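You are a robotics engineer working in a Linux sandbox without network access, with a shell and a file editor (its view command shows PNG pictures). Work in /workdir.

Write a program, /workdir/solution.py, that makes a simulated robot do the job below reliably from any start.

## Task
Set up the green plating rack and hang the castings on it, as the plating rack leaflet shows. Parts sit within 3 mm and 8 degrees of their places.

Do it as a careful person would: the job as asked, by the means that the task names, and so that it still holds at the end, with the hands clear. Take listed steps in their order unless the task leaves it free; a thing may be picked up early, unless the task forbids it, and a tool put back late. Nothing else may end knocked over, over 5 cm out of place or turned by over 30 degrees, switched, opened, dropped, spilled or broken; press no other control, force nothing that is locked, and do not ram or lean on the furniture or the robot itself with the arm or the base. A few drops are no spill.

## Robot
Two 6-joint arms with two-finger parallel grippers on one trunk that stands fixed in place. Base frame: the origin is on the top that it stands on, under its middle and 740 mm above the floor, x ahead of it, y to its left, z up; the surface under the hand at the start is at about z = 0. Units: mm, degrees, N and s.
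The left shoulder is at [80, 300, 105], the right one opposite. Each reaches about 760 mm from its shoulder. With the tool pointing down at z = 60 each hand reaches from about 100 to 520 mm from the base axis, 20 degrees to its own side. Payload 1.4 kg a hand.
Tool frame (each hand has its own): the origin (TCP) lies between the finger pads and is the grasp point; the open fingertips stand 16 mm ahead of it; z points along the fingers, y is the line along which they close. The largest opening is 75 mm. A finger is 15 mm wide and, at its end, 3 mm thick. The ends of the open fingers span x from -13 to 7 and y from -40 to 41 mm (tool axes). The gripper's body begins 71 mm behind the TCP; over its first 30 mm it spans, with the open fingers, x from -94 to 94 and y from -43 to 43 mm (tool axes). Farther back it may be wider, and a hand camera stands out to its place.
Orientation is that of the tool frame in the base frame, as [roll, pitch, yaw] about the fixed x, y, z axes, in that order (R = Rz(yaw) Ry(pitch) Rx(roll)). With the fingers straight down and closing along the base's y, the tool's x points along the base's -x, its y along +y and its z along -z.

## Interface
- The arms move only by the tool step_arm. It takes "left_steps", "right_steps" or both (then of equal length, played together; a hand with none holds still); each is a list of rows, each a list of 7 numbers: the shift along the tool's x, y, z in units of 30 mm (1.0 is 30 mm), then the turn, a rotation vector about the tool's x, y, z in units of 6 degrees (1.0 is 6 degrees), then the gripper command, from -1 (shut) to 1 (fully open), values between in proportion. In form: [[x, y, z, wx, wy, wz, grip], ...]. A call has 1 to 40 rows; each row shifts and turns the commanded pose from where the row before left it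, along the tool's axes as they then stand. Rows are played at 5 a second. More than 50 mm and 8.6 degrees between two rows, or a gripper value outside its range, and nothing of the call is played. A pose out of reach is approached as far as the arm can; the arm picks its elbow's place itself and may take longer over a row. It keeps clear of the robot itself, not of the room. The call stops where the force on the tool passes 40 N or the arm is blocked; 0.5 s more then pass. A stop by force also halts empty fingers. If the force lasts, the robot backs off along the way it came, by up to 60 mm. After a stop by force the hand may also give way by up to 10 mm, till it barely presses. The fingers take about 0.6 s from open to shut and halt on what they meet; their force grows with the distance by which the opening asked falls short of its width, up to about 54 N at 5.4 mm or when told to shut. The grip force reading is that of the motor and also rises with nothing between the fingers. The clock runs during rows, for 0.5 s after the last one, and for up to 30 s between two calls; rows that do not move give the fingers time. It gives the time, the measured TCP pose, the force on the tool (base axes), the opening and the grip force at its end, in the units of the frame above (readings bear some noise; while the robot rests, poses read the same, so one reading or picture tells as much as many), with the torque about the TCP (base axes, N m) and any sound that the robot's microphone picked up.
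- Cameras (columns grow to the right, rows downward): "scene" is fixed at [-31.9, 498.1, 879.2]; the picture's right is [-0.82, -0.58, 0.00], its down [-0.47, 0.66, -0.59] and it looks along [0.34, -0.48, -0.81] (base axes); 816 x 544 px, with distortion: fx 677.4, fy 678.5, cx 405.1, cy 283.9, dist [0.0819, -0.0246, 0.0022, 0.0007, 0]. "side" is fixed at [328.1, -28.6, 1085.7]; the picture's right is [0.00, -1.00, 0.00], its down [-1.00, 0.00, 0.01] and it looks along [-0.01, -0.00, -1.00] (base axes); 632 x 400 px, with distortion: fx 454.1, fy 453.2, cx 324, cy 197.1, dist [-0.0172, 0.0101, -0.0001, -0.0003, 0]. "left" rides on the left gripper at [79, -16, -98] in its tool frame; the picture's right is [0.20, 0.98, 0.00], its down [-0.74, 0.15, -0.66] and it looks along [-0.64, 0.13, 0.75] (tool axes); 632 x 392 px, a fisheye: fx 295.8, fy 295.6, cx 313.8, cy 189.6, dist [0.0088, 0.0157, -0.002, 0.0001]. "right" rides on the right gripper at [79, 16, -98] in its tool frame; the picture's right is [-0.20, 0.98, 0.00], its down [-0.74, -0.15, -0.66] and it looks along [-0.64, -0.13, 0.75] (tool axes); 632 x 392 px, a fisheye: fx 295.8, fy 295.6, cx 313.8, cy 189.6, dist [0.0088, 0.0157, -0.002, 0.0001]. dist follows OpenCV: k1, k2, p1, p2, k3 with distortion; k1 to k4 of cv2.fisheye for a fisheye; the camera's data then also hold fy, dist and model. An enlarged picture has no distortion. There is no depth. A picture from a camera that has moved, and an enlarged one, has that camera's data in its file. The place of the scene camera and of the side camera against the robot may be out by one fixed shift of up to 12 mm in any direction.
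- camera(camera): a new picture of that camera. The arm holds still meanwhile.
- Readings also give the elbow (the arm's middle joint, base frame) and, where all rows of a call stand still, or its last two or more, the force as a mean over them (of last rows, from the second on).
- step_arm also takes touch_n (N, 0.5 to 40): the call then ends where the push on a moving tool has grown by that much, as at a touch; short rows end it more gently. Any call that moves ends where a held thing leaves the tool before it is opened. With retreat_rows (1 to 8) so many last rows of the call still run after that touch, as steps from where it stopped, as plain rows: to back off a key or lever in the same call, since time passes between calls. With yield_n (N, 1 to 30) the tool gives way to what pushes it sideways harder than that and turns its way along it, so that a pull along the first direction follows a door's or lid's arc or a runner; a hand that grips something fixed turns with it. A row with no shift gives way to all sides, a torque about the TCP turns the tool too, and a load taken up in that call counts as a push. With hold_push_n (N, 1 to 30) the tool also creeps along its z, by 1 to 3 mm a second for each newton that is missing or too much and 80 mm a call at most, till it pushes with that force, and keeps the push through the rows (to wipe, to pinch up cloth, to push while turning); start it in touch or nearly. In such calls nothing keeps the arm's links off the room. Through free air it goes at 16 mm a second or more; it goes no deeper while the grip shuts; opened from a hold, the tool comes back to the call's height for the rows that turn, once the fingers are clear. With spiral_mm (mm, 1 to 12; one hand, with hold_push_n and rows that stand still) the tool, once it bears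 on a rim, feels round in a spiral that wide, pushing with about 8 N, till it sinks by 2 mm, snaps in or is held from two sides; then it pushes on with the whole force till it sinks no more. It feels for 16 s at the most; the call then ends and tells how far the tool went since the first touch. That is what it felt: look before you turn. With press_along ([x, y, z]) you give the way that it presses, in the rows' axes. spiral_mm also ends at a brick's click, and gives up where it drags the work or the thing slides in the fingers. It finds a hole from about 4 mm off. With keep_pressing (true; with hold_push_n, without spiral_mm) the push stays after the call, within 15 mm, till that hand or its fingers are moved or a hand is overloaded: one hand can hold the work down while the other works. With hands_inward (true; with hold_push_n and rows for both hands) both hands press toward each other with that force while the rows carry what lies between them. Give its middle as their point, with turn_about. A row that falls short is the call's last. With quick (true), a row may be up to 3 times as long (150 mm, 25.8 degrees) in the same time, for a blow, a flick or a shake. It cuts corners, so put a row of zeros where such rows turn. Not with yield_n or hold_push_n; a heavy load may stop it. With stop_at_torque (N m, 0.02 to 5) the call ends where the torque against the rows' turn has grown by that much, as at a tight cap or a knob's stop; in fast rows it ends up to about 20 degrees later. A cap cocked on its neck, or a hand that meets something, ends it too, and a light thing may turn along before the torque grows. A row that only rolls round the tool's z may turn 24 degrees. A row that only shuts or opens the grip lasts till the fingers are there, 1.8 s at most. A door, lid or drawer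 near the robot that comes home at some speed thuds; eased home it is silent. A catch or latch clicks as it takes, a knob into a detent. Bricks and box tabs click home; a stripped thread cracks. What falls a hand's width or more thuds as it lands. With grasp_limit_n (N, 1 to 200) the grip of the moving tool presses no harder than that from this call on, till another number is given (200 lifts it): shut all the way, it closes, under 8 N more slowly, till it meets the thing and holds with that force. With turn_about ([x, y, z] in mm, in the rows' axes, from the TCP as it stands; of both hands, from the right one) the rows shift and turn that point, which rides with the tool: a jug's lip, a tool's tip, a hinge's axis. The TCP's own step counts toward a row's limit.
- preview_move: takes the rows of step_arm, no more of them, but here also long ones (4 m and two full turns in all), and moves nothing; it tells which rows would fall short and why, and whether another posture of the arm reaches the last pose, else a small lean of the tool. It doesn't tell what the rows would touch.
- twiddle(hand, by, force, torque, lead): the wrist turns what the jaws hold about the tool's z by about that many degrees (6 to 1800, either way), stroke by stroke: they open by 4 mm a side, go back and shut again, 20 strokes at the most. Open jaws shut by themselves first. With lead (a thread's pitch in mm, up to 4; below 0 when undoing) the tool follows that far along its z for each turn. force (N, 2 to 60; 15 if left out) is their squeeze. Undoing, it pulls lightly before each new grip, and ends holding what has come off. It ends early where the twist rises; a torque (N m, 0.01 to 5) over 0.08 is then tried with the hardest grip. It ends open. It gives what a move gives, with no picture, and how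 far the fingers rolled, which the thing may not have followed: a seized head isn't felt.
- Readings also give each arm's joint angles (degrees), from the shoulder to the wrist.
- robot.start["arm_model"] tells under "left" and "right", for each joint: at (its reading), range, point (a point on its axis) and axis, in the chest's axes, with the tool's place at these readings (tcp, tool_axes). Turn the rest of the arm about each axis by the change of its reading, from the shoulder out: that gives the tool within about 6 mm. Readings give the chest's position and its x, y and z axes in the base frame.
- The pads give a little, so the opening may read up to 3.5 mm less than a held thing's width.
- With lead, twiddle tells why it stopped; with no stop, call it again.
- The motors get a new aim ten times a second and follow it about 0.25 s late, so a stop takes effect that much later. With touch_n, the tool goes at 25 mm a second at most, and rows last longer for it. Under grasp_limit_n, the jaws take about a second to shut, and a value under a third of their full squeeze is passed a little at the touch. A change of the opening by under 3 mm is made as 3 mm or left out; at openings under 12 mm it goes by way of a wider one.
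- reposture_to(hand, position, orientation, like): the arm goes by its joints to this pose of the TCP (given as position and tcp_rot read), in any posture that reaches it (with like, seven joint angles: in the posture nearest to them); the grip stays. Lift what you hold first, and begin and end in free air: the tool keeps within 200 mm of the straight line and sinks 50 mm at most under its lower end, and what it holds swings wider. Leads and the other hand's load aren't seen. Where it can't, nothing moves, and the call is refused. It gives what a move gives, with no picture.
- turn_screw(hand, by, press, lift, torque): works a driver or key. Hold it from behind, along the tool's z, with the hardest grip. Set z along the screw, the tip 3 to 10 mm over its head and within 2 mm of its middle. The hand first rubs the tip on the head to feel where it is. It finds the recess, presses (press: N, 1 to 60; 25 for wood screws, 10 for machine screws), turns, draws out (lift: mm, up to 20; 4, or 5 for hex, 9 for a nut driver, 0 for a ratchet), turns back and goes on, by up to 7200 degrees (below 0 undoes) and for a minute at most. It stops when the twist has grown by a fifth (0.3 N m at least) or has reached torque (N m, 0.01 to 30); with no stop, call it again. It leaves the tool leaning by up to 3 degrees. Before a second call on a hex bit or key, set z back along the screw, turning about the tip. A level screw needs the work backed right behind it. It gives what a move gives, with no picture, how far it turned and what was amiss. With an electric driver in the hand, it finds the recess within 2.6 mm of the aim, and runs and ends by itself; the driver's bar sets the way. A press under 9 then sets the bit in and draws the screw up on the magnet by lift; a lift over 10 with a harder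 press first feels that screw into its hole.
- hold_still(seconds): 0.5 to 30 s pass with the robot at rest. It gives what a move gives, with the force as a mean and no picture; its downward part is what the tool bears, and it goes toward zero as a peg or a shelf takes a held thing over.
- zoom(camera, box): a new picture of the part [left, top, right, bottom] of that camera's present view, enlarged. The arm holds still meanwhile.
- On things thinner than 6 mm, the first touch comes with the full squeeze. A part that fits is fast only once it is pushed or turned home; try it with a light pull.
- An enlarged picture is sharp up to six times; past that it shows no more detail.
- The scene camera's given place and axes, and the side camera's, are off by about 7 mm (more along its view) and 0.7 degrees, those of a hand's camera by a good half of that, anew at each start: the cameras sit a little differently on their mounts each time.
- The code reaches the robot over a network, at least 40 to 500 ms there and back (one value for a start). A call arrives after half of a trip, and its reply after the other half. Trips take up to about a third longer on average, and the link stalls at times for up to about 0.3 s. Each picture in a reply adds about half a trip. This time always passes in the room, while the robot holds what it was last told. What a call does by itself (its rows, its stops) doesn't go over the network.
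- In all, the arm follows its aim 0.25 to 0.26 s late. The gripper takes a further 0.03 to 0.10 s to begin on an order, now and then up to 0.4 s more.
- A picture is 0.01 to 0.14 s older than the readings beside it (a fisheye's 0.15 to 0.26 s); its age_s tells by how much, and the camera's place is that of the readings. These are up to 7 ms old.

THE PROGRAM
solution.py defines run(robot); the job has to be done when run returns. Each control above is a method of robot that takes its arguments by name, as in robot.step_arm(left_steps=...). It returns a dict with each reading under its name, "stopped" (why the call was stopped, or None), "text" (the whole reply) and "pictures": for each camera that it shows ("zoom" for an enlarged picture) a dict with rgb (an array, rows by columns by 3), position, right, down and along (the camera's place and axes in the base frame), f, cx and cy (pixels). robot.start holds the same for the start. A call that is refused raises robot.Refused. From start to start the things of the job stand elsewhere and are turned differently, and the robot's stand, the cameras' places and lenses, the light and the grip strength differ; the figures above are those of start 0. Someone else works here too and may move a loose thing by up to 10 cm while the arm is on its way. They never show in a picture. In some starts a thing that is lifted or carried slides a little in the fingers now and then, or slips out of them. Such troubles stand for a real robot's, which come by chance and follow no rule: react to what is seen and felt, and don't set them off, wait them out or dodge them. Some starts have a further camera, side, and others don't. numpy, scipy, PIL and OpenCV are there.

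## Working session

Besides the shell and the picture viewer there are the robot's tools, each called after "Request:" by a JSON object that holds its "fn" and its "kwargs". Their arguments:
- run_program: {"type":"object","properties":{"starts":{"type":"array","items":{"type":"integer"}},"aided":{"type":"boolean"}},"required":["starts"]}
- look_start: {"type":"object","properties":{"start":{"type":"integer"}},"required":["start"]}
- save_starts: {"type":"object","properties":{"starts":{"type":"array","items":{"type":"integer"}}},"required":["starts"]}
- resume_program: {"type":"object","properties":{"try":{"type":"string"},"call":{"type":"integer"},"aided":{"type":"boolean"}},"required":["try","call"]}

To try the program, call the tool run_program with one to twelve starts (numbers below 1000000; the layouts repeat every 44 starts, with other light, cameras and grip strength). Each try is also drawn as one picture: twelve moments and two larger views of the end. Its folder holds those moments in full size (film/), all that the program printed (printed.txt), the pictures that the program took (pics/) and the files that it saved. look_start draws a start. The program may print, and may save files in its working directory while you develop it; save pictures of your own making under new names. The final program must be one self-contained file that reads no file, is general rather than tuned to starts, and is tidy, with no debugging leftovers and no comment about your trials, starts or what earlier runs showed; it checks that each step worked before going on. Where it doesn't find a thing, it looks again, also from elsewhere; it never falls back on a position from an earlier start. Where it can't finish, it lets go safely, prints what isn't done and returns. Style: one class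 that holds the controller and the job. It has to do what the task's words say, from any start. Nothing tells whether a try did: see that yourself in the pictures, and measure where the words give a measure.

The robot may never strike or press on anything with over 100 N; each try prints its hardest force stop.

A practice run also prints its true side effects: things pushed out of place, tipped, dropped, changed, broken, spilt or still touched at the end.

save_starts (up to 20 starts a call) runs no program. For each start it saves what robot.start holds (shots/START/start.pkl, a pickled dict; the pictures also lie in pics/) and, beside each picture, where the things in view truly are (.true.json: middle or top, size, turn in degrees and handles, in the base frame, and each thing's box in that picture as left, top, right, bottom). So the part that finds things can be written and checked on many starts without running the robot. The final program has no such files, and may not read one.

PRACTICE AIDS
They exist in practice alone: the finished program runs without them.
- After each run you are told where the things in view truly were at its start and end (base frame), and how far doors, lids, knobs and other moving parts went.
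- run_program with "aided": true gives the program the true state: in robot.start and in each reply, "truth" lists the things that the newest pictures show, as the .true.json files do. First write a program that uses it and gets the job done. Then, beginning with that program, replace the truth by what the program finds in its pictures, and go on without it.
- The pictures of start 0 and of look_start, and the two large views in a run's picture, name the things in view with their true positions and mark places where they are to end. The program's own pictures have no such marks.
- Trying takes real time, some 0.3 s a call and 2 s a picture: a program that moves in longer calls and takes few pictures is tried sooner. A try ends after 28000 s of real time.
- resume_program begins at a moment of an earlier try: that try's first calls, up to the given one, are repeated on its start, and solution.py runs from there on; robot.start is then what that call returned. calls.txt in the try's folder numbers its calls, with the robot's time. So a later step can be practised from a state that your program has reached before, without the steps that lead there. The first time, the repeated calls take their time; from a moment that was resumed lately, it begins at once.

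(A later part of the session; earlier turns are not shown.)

View /workdir/m.png

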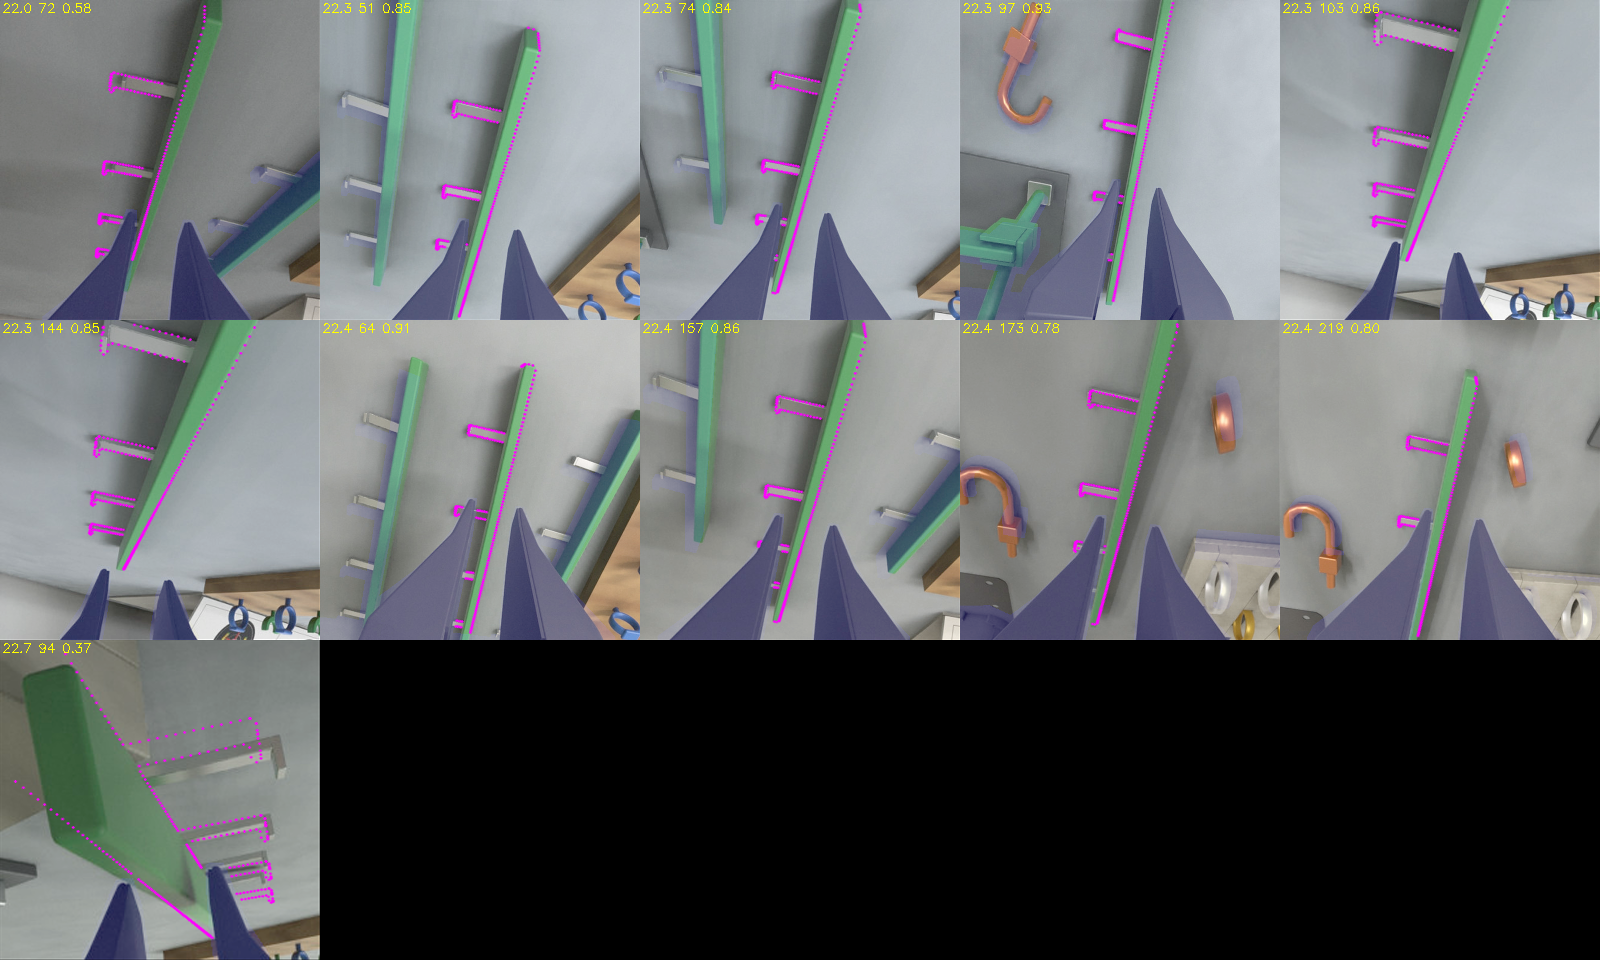

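```bash
cd /workdir && cat > e1.py <<'E'
from ed import *
rep('''    if colour == 'green and steel':
        return np.maximum(edge_response(view, 'green', at, normals), edge_response(view, 'silver', at, normals))
''','')
rep("def edge_response(view, colour, at, normals):","def colour_response(view, colour, at, normals):")
rep('''def outline(view''','''def edge_response(view, shape, points, at, normals):
    """The same for the edges at these points of a shape."""
    response, bare = colour_response(view, shape.colour, at, normals), points[:, 0] < shape.coloured_from
    if bare.any():
        response[bare] = colour_response(view, 'silver', at[bare], normals[bare])
    return response


def outline(view''')
rep("GOOD_SCORE = {'green': .5, 'green and steel': .55,","GOOD_SCORE = {'green': .5,")
rep("edge_response(view, shape.colour, at[some, None]","edge_response(view, shape, points[some], at[some, None]")
rep("def nearest_edges(view, colour, at,","def nearest_edges(view, shape, points, at,")
rep("edge_response(view, colour, at[:, None]","edge_response(view, shape, points, at[:, None]")
rep("nearest_edges(view, shape.colour, at,","nearest_edges(view, shape, points, at,")
rep("    _, at, normals = outline(view, shape, pose, hidden)\n    if len(at) < 8","    points, at, normals = outline(view, shape, pose, hidden)\n    if len(at) < 8")
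rep("edge_response(view, shape.colour, near","edge_response(view, shape, points, near")
rep('''def union(pieces, colour, sheen=0.):
    """A painted face loses its colour where the sine of the angle at which it is seen is below `sheen`."""''','''def union(pieces, colour, coloured_from=-np.inf, sheen=0.):
    """A shape that is bare steel up to x = coloured_from, and looks grey at angles whose sine is below `sheen`."""''')
span('''def bar_shape''','''    shape.balls = np.vstack([shape.balls, [[x''','''def bar_shape(with_body, with_prongs):
    """Origin in its middle, y along it, prongs toward -x; with the edges of its green body, its bare prongs or both."""
    body = [brick([-3, -115.5, -9], [3, 115.5, 9], 2, .9)]
    prongs = [brick([-25, y - 2.5, -9], [end, y + 2.5, top], 1.5, .2)
              for y in PRONGS for end, top in ((-3, -7), (-23.4, -3.5))]
    for piece in body * (not with_body) + prongs * (not with_prongs):
        piece.edges = piece.edges[:0]
    shape = union(body + prongs, 'green', -3.1, .27 * with_prongs)
''')
span("SHAPES = {'frame'","          'medium hoop': casting","""SHAPES = {'frame': rack_shape(), 'bar': bar_shape(True, False), 'prongs': bar_shape(False, True), 'hook': hook_shape(),
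          'ring': casting_shape(RADIUS['ring'], 'copper'),
""")
rep("""[80, 76, 12])], 'pale')}
""","""[80, 76, 12])], 'pale')}
CLOSE_UPS = {**SHAPES, 'bar': bar_shape(True, True)}
""")
span('''    def sight_part(''','''    @staticmethod
    def holds_well''','''    def sight_part(self, arm, thing, near, doubt):
        """Measures a part anew, around the point `near`, with a hand's camera."""
        shape = CLOSE_UPS[thing.kind]
        points = apply(thing.pose, shape.balls[:, :3])
        view = self.look_at(arm.name, points[norm(points - near, axis=1) < 75], 5 + 4 * doubt,
                            3 if thing.kind == 'bar' else 4.5)
        hidden = self.masked_for(view, thing)
        turns = {'bar': [.4, .4, doubt / 2], 'hook': [1, 1, 2 * doubt]}.get(thing.kind, [.2] * 3)
        found = likeliest((best_fit(view, shape, [thing.pose], sigmas, hidden) for sigmas in (
            [doubt, doubt, doubt / 2, *turns], [2 * doubt, 2 * doubt, doubt, 1, 1, 2 * doubt])), shape.colour)
        if not found or abs(found.pose[2, 3] - thing.pose[2, 3]) > 3 * doubt:
            return False
        thing.pose = found.pose
        return True

''')
rep("return fit(view, SHAPES[kind], tool @ guess,","return fit(view, CLOSE_UPS[kind], tool @ guess,")
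rep("apply(tool, points[points[:, 0] > -45]), 10, 4)","apply(tool, points[points[:, 0] > -45]), 10, 3)")
rep('''        """Measures a part against the rack: across its line of sight with this hand, and along it with the other."""
        shape = SHAPES''','''        """Measures a part against the rack: across its line of sight with this hand, and along it with the other."""
        shape = CLOSE_UPS''')
rep("""        if thing.kind == 'bar':
            found = self.refit(view, SHAPES['prongs'], thing, found, view)
""","")
rep("for doubt, part in ((4, slice(1, -1)), (1, slice(-1, None))):","for doubt, part in ((4, slice(1, -1)), (1.5, slice(-1, None))):")
rep("""        target = thing.pose @ grip
""","""        target = thing.pose @ grip
        if norm((self.tool_pose(arm) - target)[:3, 3]) > 6:
            self.in_doubt = True
            raise Setback(f'something is in the way to the {thing.kind}')
""")
rep("""        self.glide(arm, swing, free=False)
        arm.way_out = [frame(z=35) @ target]
        self.glide(arm, [target], 4., free=False)
""","""        arm.way_out = [frame(z=35) @ target]
        for poses, pace in ((swing, 8.), ([target], 4.)):
            self.glide(arm, poses, pace, free=False)
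            if self.tool_pose(arm)[2, 3] > poses[-1][2, 3] + 6:
                self.open_table[map_cells(apply(target @ hold, SHAPES[thing.kind].balls[:, :3]))] = False
                raise Setback(f'something is in the way of the {thing.kind}')
""")
rep("""                if self.top_under(pose[:3, 3]) == 0 and self.gap(around""","""                if self.open_table[map_cells(around)].all() and self.gap(around""")
rep("""        cell = tuple(np.clip((balls[:, :2] - MAP_LOW) / MAP_CELL + .5, 0, np.subtract(self.clutter_depth.shape, 1))
                     .astype(int).T)
        depth, tall = self.clutter_depth[cell], self.clutter_tall[cell]""","""        depth, tall = self.clutter_depth[map_cells(balls)], self.clutter_tall[map_cells(balls)]""")
rep('''def cheapest(''','''def map_cells(points):
    return tuple(np.clip((points[:, :2] - MAP_LOW) / MAP_CELL + .5, 0, np.subtract(MAP_CELLS.shape[:2], 1)).astype(int).T)


def cheapest(''')
rep("""        self.clutter_tall = np.zeros(self.clutter_depth.shape, bool)
""","""        self.clutter_tall = np.zeros(self.clutter_depth.shape, bool)
        self.open_table = np.zeros(self.clutter_depth.shape, bool)
""")
rep("""        taken = self.seen_cells(view.taken""","""        self.open_table = ndimage.binary_erosion(ndimage.binary_closing(bare, np.ones((8, 8))), iterations=2)
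        taken = self.seen_cells(view.taken""")
rep("for along, tilt in ((0, 0), (0, -20), (30, 0), (30, -20), (55, -10)) for end in (1, -1)]","for along, tilt in ((0, 0), (0, -20), (30, 0), (30, -20), (55, -10), (95, -10), (-85, 25), (-105, 14),\n                                       (-105, 40)) for end in (1, -1)]")
rep("1, 12, 6, 1 + along / 30)","1, 12, 6, 1 + abs(along) / 20)")
# sight_rack
rep("""        for doubt in ((.2, .05), (6, 2), None):
            if doubt:""","""        for doubt, noise in (((.2, .05), .4), ((1, .3), 1.2), ((6, 2), 1.2), (None, 1.2)):
            if doubt:""")
rep("spread([.4] * 3 + [.13] * 3, back)","spread([noise] * 3 + [noise / 3] * 3, back)")
rep("""        return (self.bring(arm, tilted(-5.5, 22, 3), [.8, 2, 2.5, .8, 2, .4], look=True)
""","""        return (self.bring(arm, tilted(-5.5, 23, 3), look=True)
                and self.bring(arm, tilted(-5.5, 18.5, 3), [.6, 2, 1.8, .8, 2, .5], corner)
""")
# backlash
rep("""        aims, lengths, q = [arm.aim], [0.], arm.q
        for target in path:
            way = np.sign(target - q) * (abs(target - q) > .6 * LEAST_STEP)
            before, q = q, np.where(way, target, q)
""","""        aims, lengths, q, play, slack = [arm.aim], [0.], arm.q, arm.play, self.errors[arm.part][12:18]
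        for target in path:
            change = target - q - slack * play
            way = np.sign(change) * (abs(change) > .6 * LEAST_STEP)
            before, q, play = q, np.where(way, target - slack * way, q), np.where(way, way, play)
""")
rep("""            step = step - self.errors[arm.part][12:18] * (np.sign(step) - arm.play) * (step != 0)
            self.drive(arm, [arm.q + step], 5., free)""","""            self.drive(arm, [arm.q + self.errors[arm.part][12:18] * arm.play + step], 5., free)""")
E
python3 e1.py; python3 chk.py; cat > a1.py <<'E'
from v import *
ims=[];S=CLOSE_UPS['bar']
for r in ('22.0','22.4','22.7'):
    D=load(r);last=-1;o=[];H=[];j=job(D)
    for n,f in enumerate(D['fits']):
        if f['kind']=='bar' and D['obs'][f['v']]['name'] in('left','right') and f['v']!=last:
            if f['cov'] is None and len(f['guess'])==1:
                f,v,h,sh=fitview(D,n);second=f['v']==last+1;last=f['v'];d=1.5 if second else 4;g=p.pose if second else f['guess'][0]
                p=best_fit(v,S,[g],[d,d,d/2,.4,.4,d/2],h);e=twist(inv(g)@p.pose)
                o.append(('> ' if second else '| ')+f"{p.score:.2f} {e[:3].round(1)}")
            elif f['cov'] is not None:
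                f,v,h,sh=fitview(D,n);last=f['v'];q=fit(v,S,f['guess'],f['cov'],h);H.append(f"{q.score:.2f}"[1:])
                if q.score<.5 and r!='22.4' or n%16==0: ims.append(over(v,[(S,q.pose)],320,False,h,txt=f'{r} {n} {q.score:.2f}'))
    print(r,' '.join(o[:8]).replace('  ',' '),'\n',' '.join(H))
show(ims[:10],5)
D=load('22.5');j=job(D);j.map_clutter();p=j.plan(j.seats[2]);print(p and (p.grasp.pose[:3,3],p.via[:3,3],p.cost))
E
python3 a1.py
```

```text
undefined set() unused set()
{'setback'} unused {'_', 'coloured_from'}Traceback (most recent call last):
  File "/workdir/a1.py", line 9, in <module>
    p=best_fit(v,S,[g],[d,d,d/2,.4,.4,d/2],h);e=twist(inv(g)@p.pose)
  File "/tmp/all.py", line 482, in best_fit
    starts.append((*slide(view, shape, guess, cov, hidden), guess, cov))
                    ~~~~~^^^^^^^^^^^^^^^^^^^^^^^^^^^^^^^^^
  File "/tmp/all.py", line 439, in slide
    response = edge_response(view, shape, points[some], at[some, None].astype(np.float32) + moved, normals[some])
  File "/tmp/all.py", line 390, in edge_response
    response, bare = colour_response(view, shape.colour, at, normals), points[:, 0] < shape.coloured_from
                                                                                      ^^^^^^^^^^^^^^^^^^^
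AttributeError: 'types.SimpleNamespace' object has no attribute 'coloured_from'
```

View /workdir/m.png

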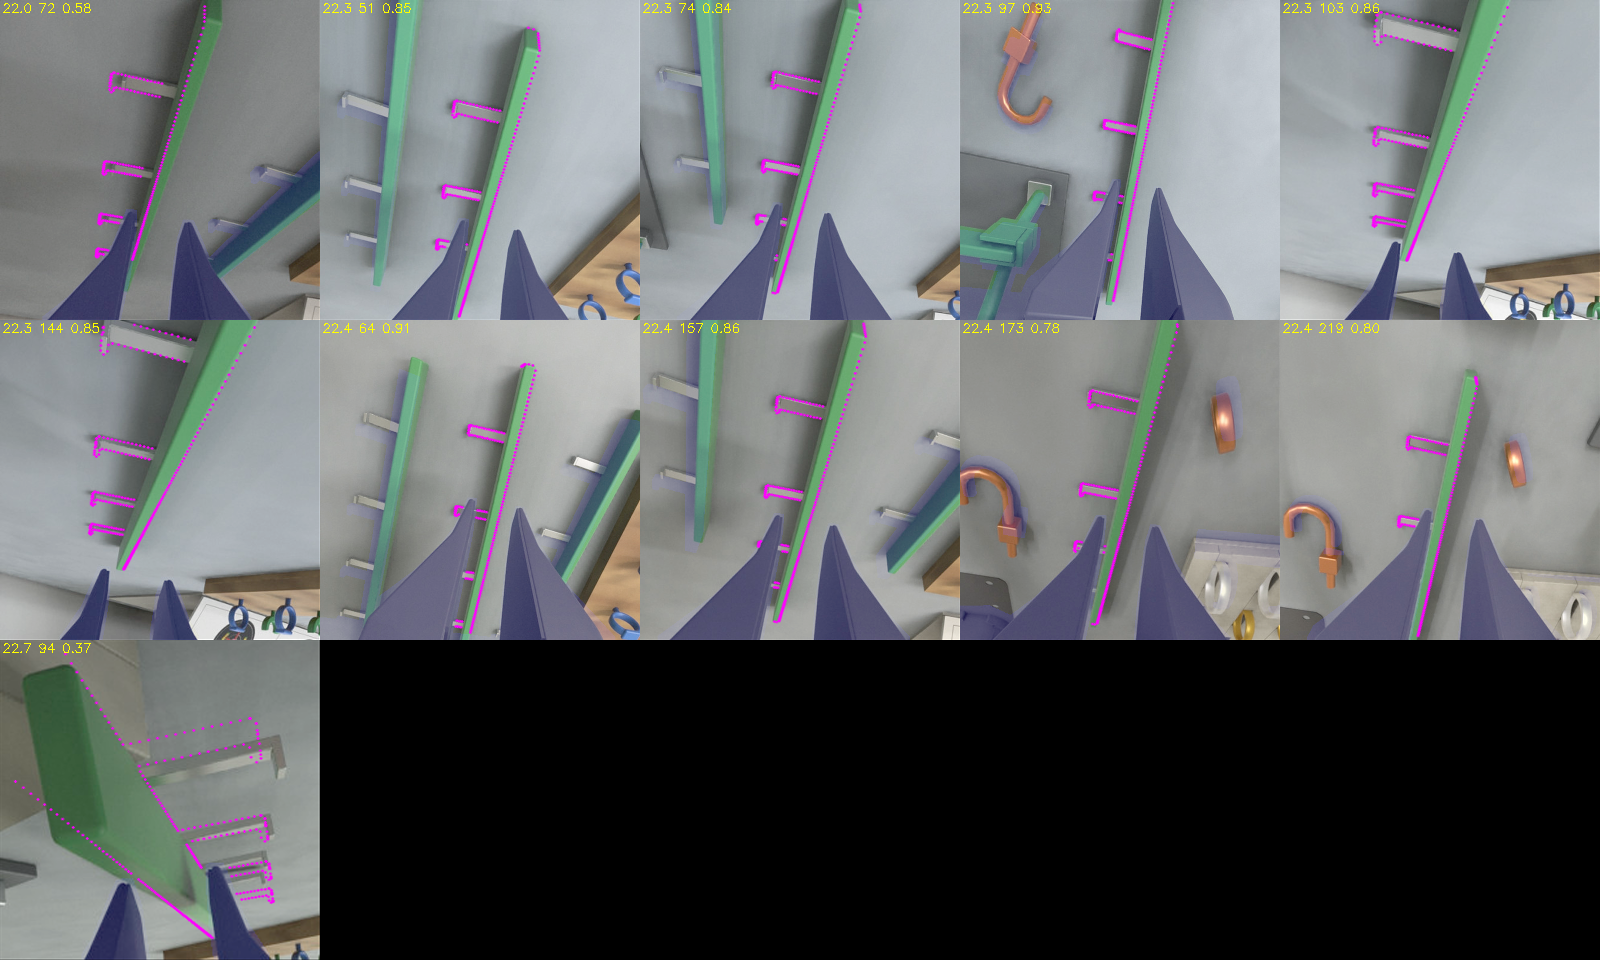

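```bash
cd /workdir && ls && wc -l src/*.py && cat mk.sh t.py
```

```text
__pycache__
a1.py
a2.py
a3.py
ba3.py
ba_rack.py
base1.py
chk.py
dv.py
e1.py
ed.py
lg.sh
m.png
mk.sh
mont.py
old
pics
rack_ba2.pkl
runs
shots
sm.sh
solution.py
src
start0
t.py
t2.py
tr.py
util.py
v.py
vis0.py
w.sh
x.py
x2.py
   124 src/p0.py
   185 src/p1.py
   246 src/p2.py
   390 src/p3.py
   404 src/p4.py
   542 src/p5.py
  1891 total
Run 021: bar sight fails only because side face is grey + 1.5px too strict at 5px/mm. dbg.pkl must stay <40MB (restarts).
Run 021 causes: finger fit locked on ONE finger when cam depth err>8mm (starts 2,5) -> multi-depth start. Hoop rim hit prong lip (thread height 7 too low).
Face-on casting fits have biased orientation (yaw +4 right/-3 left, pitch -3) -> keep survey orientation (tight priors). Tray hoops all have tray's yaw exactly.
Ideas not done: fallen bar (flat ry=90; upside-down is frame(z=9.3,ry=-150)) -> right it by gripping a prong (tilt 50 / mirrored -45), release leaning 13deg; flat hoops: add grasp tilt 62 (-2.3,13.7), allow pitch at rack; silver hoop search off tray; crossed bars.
#!/bin/bash
# mk.sh [test file] : dev build;  mk.sh final : clean build
cd /workdir
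if [ "$1" = final ]; then cat src/p*.py > solution.py; else cat src/p*.py src/over.txt src/dbg.txt ${1:-t.py} > solution.py; fi
python3 -m py_compile solution.py && wc -l solution.py
NOSIDE=False;MAXBAD=8;ATTEMPTS=5
def main(j):
    j.run()
```

```bash
cd /workdir && cat src/p0.py src/p1.py
```

```text
"""Sets up the plating rack: three bars, twelve castings and two hooks.

Every thing is found by fitting the outline of its shape to enlarged pictures.  The rack's frame doubles as the
gauge by which the arms and the cameras are calibrated.  Lengths are in mm, angles in degrees, poses are 4 x 4.
"""
import functools
import itertools
from types import SimpleNamespace as Bag

import cv2
import numpy as np
from numpy.linalg import inv, norm
from scipy import ndimage
from scipy.sparse.csgraph import dijkstra
from scipy.spatial import ConvexHull
from scipy.spatial.distance import cdist
from scipy.spatial.transform import Rotation

# ---------------------------------------------------------------- poses and kinematics

UP = np.array([0., 0., 1.])
JOINTS = [((60, 300, 104.9), 2), ((20, 0, 0), 1), ((0, 0, 264), 1), ((-60, 0, 245), 1), ((0, 0, 74), 0),
          ((0, 0, 0), 2)]  # each joint's offset from the one before, and its axis
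TCP = np.array([44, 0, 166.27])
LOWEST = np.array([-148., -88, 25, -88, -84, -118])
HIGHEST = np.array([148., 118, 175, 88, 84, 118])


def unit(v):
    v = np.asarray(v, float)
    return v / (norm(v, axis=-1, keepdims=True) + 1e-12)


def frame(x=0., y=0., z=0., rx=0., ry=0., rz=0.):
    """The pose with this position and rotation vector."""
    pose = np.eye(4)
    pose[:3, :3] = cv2.Rodrigues(np.radians([rx, ry, rz]))[0]
    pose[:3, 3] = x, y, z
    return pose


def twist(pose):
    """The six numbers from which frame() makes this pose."""
    return np.r_[pose[:3, 3], np.degrees(cv2.Rodrigues(pose[:3, :3].copy())[0].ravel())]


def apply(pose, points):
    return np.asarray(points, float) @ pose[:3, :3].T + pose[:3, 3]


def heading(pose):
    return np.degrees(np.arctan2(pose[1, 0], pose[0, 0]))


def carrier(about):
    """Takes a small motion from the frame `about` into the frame in which that is given."""
    carry = np.kron(np.eye(2), about[:3, :3])
    carry[:3, 3:] = np.radians(np.cross(about[:3, 3], about[:3, :3].T).T)
    return carry


def spread(sigmas, about=np.eye(4)):
    """The covariance of a small motion whose six parts are independent in the frame `about`."""
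    return carrier(about) @ np.diag(np.square(sigmas)) @ carrier(about).T


def chain(side, q):
    """The frames of the six joints and of the tool."""
    pose, frames = np.eye(4), []
    for (offset, axis), angle in zip(JOINTS, np.radians(q)):
        step, a, b = np.eye(4), (axis + 1) % 3, (axis + 2) % 3
        step[a, a] = step[b, b] = np.cos(angle)
        step[b, a], step[a, b] = np.sin(angle), -np.sin(angle)
        step[:3, 3] = offset[0], side * offset[1], offset[2]
        pose = pose @ step
        frames.append(pose)
    tool = pose.copy()
    tool[:3, 3] = apply(pose, TCP)
    return np.array(frames + [tool])


def joint_axes(frames):
    return np.array([pose[:3, axis] for pose, (_, axis) in zip(frames, JOINTS)])


def jacobian(frames, point):
    """Shift of `point` and turn of the tool, in base axes, for a degree of each joint."""
    axes = joint_axes(frames)
    return np.vstack([np.radians(np.cross(axes, point - frames[:6, :3, 3])).T, axes.T])


def gravity(frames):
    """The rough torque (N m) that the arm's own weight puts on each joint."""
    at = frames[:6, :3, 3]
    masses = np.array([0, 1.4, 1., .8, 0, .8])
    centres = np.vstack([(at[:5] + at[1:]) / 2, apply(frames[5], [3, 0, 70])])
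    levers = np.einsum('jk,jkc->jc', np.triu(np.tile(masses, (6, 1))), centres[None] - at[:, None])
    return 9.81e-3 * (np.cross(UP, levers) * joint_axes(frames)).sum(1)


def angles_for(side, pose):
    """The joint angles for one tool pose or a stack of them; NaN where it is out of reach."""
    axes = pose[..., :3, :3]
    wrist = pose[..., :3, 3] - axes @ TCP - np.multiply(JOINTS[0][0], [1, side, 1])
    swing = np.arctan2(wrist[..., 1], wrist[..., 0])
    cos, sin = np.cos(swing)[..., None], np.sin(swing)[..., None]
    out, across = cos * axes[..., 0, :] + sin * axes[..., 1, :], cos * axes[..., 1, :] - sin * axes[..., 0, :]
    pitch = np.arctan2(out[..., 2], axes[..., 2, 2]) % (2 * np.pi)
    reach = np.hypot(wrist[..., 0], wrist[..., 1]) - 20 - 74 * np.sin(pitch)
    height = wrist[..., 2] - 74 * np.cos(pitch)
    upper, fore = 264, np.hypot(60, 245)
    bend = (reach ** 2 + height ** 2 - upper ** 2 - fore ** 2) / (2 * upper * fore)
    bend = np.arccos(np.where(abs(bend) <= 1, bend, np.nan))
    shoulder = np.arctan2(reach, height) - np.arctan2(fore * np.sin(bend), upper + fore * np.cos(bend))
    elbow = bend + np.arctan2(60, 245)
    return np.degrees(np.stack([swing, shoulder, elbow, pitch - shoulder - elbow,
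                                -np.arcsin(np.clip(across[..., 2], -1, 1)),
                                np.arctan2(across[..., 0], across[..., 1])], -1))


def leeway(q):
    """How many degrees are left to the nearest joint limit."""
    return np.nan_to_num(np.minimum(q - LOWEST, HIGHEST - q), nan=-99.).min(-1)


# ---------------------------------------------------------------- shapes
# A shape has edges (rows of point, tangent, two limits for the outward normal, radius), convex hulls that
# paint it into a picture, and rounded boxes (pose, half sizes and radius) for keeping clear of it.

CORNERS = np.array(list(itertools.product((-1., 1.), repeat=3)))


def edge_rows(points, tangent, limit_a=0., limit_b=0., radius=0.):
    rows = np.zeros((len(points), 13))
    rows[:, :3], rows[:, 3:6], rows[:, 6:9], rows[:, 9:12], rows[:, 12] = points, tangent, limit_a, limit_b, radius
    return rows


def dotted(a, b, spacing):
    count = max(1, round(norm(b - a) / spacing))
    return a + (b - a) * ((np.arange(count) + .5) / count)[:, None]


def convex(points, spacing=3., radius=0.):
    points = np.array(points, float)
    hull, edges = ConvexHull(points), []
    for i, neighbours in enumerate(hull.neighbors):
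        for j in neighbours[neighbours > i]:
            m, n = hull.equations[[i, j], :3]
            if m @ n < .9999:
                a, b = points[np.intersect1d(hull.simplices[i], hull.simplices[j])]
                edges.append(edge_rows(dotted(a, b, spacing), unit(b - a), m - n * (m @ n), n - m * (m @ n), radius))
    return Bag(edges=np.vstack(edges), hulls=[points], boxes=[])


def brick(corner_a, corner_b, spacing=3., radius=.5):
    middle, half = np.add(corner_a, corner_b) / 2, abs(np.subtract(corner_a, corner_b)) / 2 - radius
    return Bag(edges=convex(middle + CORNERS * half, spacing, radius).edges,
               hulls=[middle + CORNERS * (half + .7 * radius)], boxes=[(frame(*middle), [*half, radius])])


def rod(a, b, radius, spacing=4., ends=False):
    a, b = np.array(a, float), np.array(b, float)
    pose, along = frame(*(a + b) / 2), unit(b - a)
    first = unit(np.cross(along, np.eye(3)[np.argmin(abs(along))]))
    pose[:3, :3] = np.array([first, np.cross(along, first), along]).T
    angles = np.arange(16)[:, None] * np.pi / 8
    spokes = np.cos(angles) * pose[:3, 0] + np.sin(angles) * pose[:3, 1]
    edges = [edge_rows(dotted(a, b, spacing), along, radius=radius)]
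    if ends:
        edges += [edge_rows(end + radius * spokes, np.cross(along, spokes), way, spokes)
                  for end, way in ((a, -along), (b, along))]
    size = [radius / 4, radius / 4, max(0, norm(b - a) / 2 - .75 * radius), .75 * radius]
    return Bag(edges=np.vstack(edges), hulls=[np.vstack([a + radius * spokes, b + radius * spokes])],
               boxes=[(pose, size if ends else [0, 0, norm(b - a) / 2, radius])])


def union(pieces, colour, coloured_from=-np.inf, sheen=0.):
    """A shape that is bare steel up to x = coloured_from, and looks grey at angles whose sine is below `sheen`."""
    boxes = [box for piece in pieces for box in piece.boxes]
    hulls = np.array([np.resize(hull, (32, 3)) for piece in pieces for hull in piece.hulls])
    low, high = hulls.min((0, 1)), hulls.max((0, 1))
    edges = np.vstack([piece.edges for piece in pieces])
    sparse = np.unique((edges[:, :3] / 6).round(), axis=0, return_index=True)[1]
    return Bag(edges=edges, hulls=hulls, colour=colour, sheen=sheen, middle=(low + high) / 2, half=(high - low) / 2,
               box_poses=np.array([inv(pose) for pose, _ in boxes]), box_sizes=np.array([size for _, size in boxes]),
               balls=edges[sparse][:, [0, 1, 2, 12]])


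# The rack's frame has its origin under the middle of its plate, x to the back and y to the left.
POCKETS = [(-59.9, 77.06), (-14.9, 127.06), (30.1, 177.06)]  # x and top, from the low bar to the top bar
POCKET_DEPTH = 15.
POST_X, POST_Y, POST_TOP = 64., 108., 215.
PRONGS = (-78., -26., 26., 78.)
RADIUS = {'ring': 11.7, 'medium hoop': 15., 'large hoop': 18.}
WALL = 2.25


def rack_shape():
    pieces = [rod([63.9, -POST_Y, 190.3], [63.9, POST_Y, 190.3], 3.7)]
    rail_tops = [(x + 5.8, top - 19) for x, top in POCKETS[1:]] + [(67.2, 187.3)]
    for side in (-1, 1):
        y = side * POST_Y
        pieces += [rod([POST_X, y, 12], [POST_X, y, 193], 3.77), rod([-69.2, y, 12], [-58.4, y, 58], 3.77),
                   rod([POST_X, y, 193.3], [POST_X, y, POST_TOP], 6.76, 2, ends=True)]
        for (x, top), (rail_x, rail_z) in zip(POCKETS, rail_tops):
            pieces += [brick([x - 7.46, side * 100.1, top - 22.7], [x + 7.46, side * 119.8, top]),
                       rod([x + 6.3, y, top - 19], [rail_x, y, rail_z], 3.77)]
        for x in (-70, POST_X):
            pieces[0].boxes += brick([x - 8, y - 8, 0], [x + 8, y + 8, 10]).boxes
    pieces[0].boxes += brick([-85, -125, -9], [85, 125, 4]).boxes
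    return union(pieces, 'green')


def bar_shape(with_body, with_prongs):
    """Origin in its middle, y along it, prongs toward -x; with the edges of its green body, its bare prongs or both."""
    body = [brick([-3, -115.5, -9], [3, 115.5, 9], 2, .9)]
    prongs = [brick([-25, y - 2.5, -9], [end, y + 2.5, top], 1.5, .2)
              for y in PRONGS for end, top in ((-3, -7), (-23.4, -3.5))]
    for piece in body * (not with_body) + prongs * (not with_prongs):
        piece.edges = piece.edges[:0]
    shape = union(body + prongs, 'green', -3.1, .27 * with_prongs)
    shape.balls = np.vstack([shape.balls, [[x, y, -6.5, 2.5] for x in (-22.5, -13) for y in PRONGS]])
    return shape


def casting_shape(radius, colour):
    """Origin in the middle, axis along x."""
    rim = 0. if colour == 'silver' else .15  # the very rim of a coloured metal shines grey
    section = [(way * x, 1.006 * (radius - depth)) for way in (-1, 1)
               for x, depth in ((2.6, WALL), (3.45, 1.5), (2.9, .4 + rim), (1.3, rim))]
    angles = np.linspace(0, 2 * np.pi, 25)
    pieces = [convex([[x, r * np.cos(a), r * np.sin(a)] for x, r in section for a in pair], 1.6)
              for pair in zip(angles, angles[1:])]
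    pieces[0].boxes = [(frame(rx=angle), [2.5, radius - 1, .4 * radius - 1, 1]) for angle in (0, 45, 90, 135)]
    return union(pieces, colour)


def hook_shape():
    """Origin in the middle of the collar, stem toward -z, curl toward +x."""
    curl = [[13 - 13 * np.cos(a), 0, 26 + 13 * np.sin(a)] for a in np.linspace(0, np.pi, 9)]
    wire = [[0, 0, 6.9]] + curl
    pieces = [brick([-5.9, -5.9, -6.9], [5.9, 5.9, 6.9], 1.5), rod([0, 0, -23.8], [0, 0, -6.9], 2.9, 1.5, ends=True),
              rod(curl[-1], [26, 0, 16], 2.75, 1.5, ends=True)]
    return union(pieces + [rod(a, b, 2.75, 1.5) for a, b in zip(wire, wire[1:])], 'copper')


SHAPES = {'frame': rack_shape(), 'bar': bar_shape(True, False), 'prongs': bar_shape(False, True), 'hook': hook_shape(),
          'ring': casting_shape(RADIUS['ring'], 'copper'),
          'medium hoop': casting_shape(RADIUS['medium hoop'], 'gold'),
          'large hoop': casting_shape(RADIUS['large hoop'], 'silver'),
          'tray': union([brick([-80, -76, 0], [80, 76, 12])], 'pale')}
CLOSE_UPS = {**SHAPES, 'bar': bar_shape(True, True)}

# A finger's cross-sections in the tool frame, less their rounding: z, from x, to x, inner and outer face.
FINGER = np.array([[15.3, -2.9, 5.8, .76, 2.3], [6, -11.8, 6.3, .65, 3.8], [-8, -22.6, 6.2, .8, 6],
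                   [-22, -34.8, 7, 1.6, 10.1], [-36, -50.2, 6.8, 3.2, 16.4], [-52, -94, 7.3, 3.2, 26],
                   [-66, -94, 7.3, 3.2, 27]])
FINGER_ROUNDING = .7


@functools.lru_cache
def hand_shape(opening):
    """The hand as its own camera sees it, with the edges of the fingers' ends."""
    pieces = [convex([[x, way * (opening / 2 + y), cut[0]] for cut in pair for x in cut[1:3] for y in cut[3:]],
                     1.5, FINGER_ROUNDING) for way in (-1, 1) for pair in zip(FINGER, FINGER[1:])]
    shape = union(pieces + [brick([-94, -66, -88], [9, 66, -58])], 'dark')
    shape.edges = shape.edges[shape.edges[:, 2] > -33]
    return shape


@functools.lru_cache
def hand_balls(side, opening):
    """Balls (x, y, z, radius) that cover the hand, with a margin that grows away from the fingertips."""
    balls = []
    for z in (15.3, 11.5, 7, 1, -6, -15, -25, -36, -44, -52, -64):
        low, high, inner, outer = (np.interp(-z, -FINGER[:, 0], FINGER[:, k]) for k in range(1, 5))
        margin = FINGER_ROUNDING + .08 * (16 - z)
        balls += [[x, way * (opening / 2 + y), z, margin] for way in (-1, 1) for y in (inner, outer)
                  for x in np.linspace(low, high, 2 + int((high - low) / (7 + 2 * margin)))]
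    balls += [[x, y, -74, 20] for x in np.linspace(-83, -4, 5) for y in np.linspace(-32, 32, 4)]
    balls += [[-44, 0, z, 42] for z in (-105, -135, -166)] + [[-82, 0, -97, 27]]
    balls += [[-15 + 103 * k, -18 * side * k, -120 + 12 * k, 16] for k in np.linspace(0, .8, 6)]
    return np.array(balls + [[88, -18 * side, -108, 24]])


def link_balls(frames):
    """Balls that cover an arm from its foot to its wrist."""
    at = frames[:, :3, 3]
    spine = [at[0] * [1, 1, .4], at[1], at[2], apply(frames[2], [-60, 0, 50]), at[3], at[4]]
    return np.array([[*(a + (b - a) * k), 50] for a, b in zip(spine, spine[1:])
                     for k in np.linspace(0, 1, 2 + int(norm(b - a) / 45))])


def box_distance(points, half):
    outside = abs(points) - half
    return norm(np.maximum(outside, 0), axis=-1) + np.minimum(outside.max(-1), 0)


def gap_to(shape, pose, balls, enough):
    """The least distance from the balls to a shape, or `enough` where it is more."""
    points = (balls[:, :3] - pose[:3, 3]) @ pose[:3, :3]
    near = box_distance(points - shape.middle, shape.half) - balls[:, 3] < enough + shape.half.max() / 5
    if not near.any():
        return enough
    local = points[near] @ shape.box_poses[:, :3, :3].transpose(0, 2, 1) + shape.box_poses[:, None, :3, 3]
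    sizes = shape.box_sizes[:, None]
    return min(enough, (box_distance(local, sizes[..., :3]) - sizes[..., 3] - balls[near, 3]).min())
```

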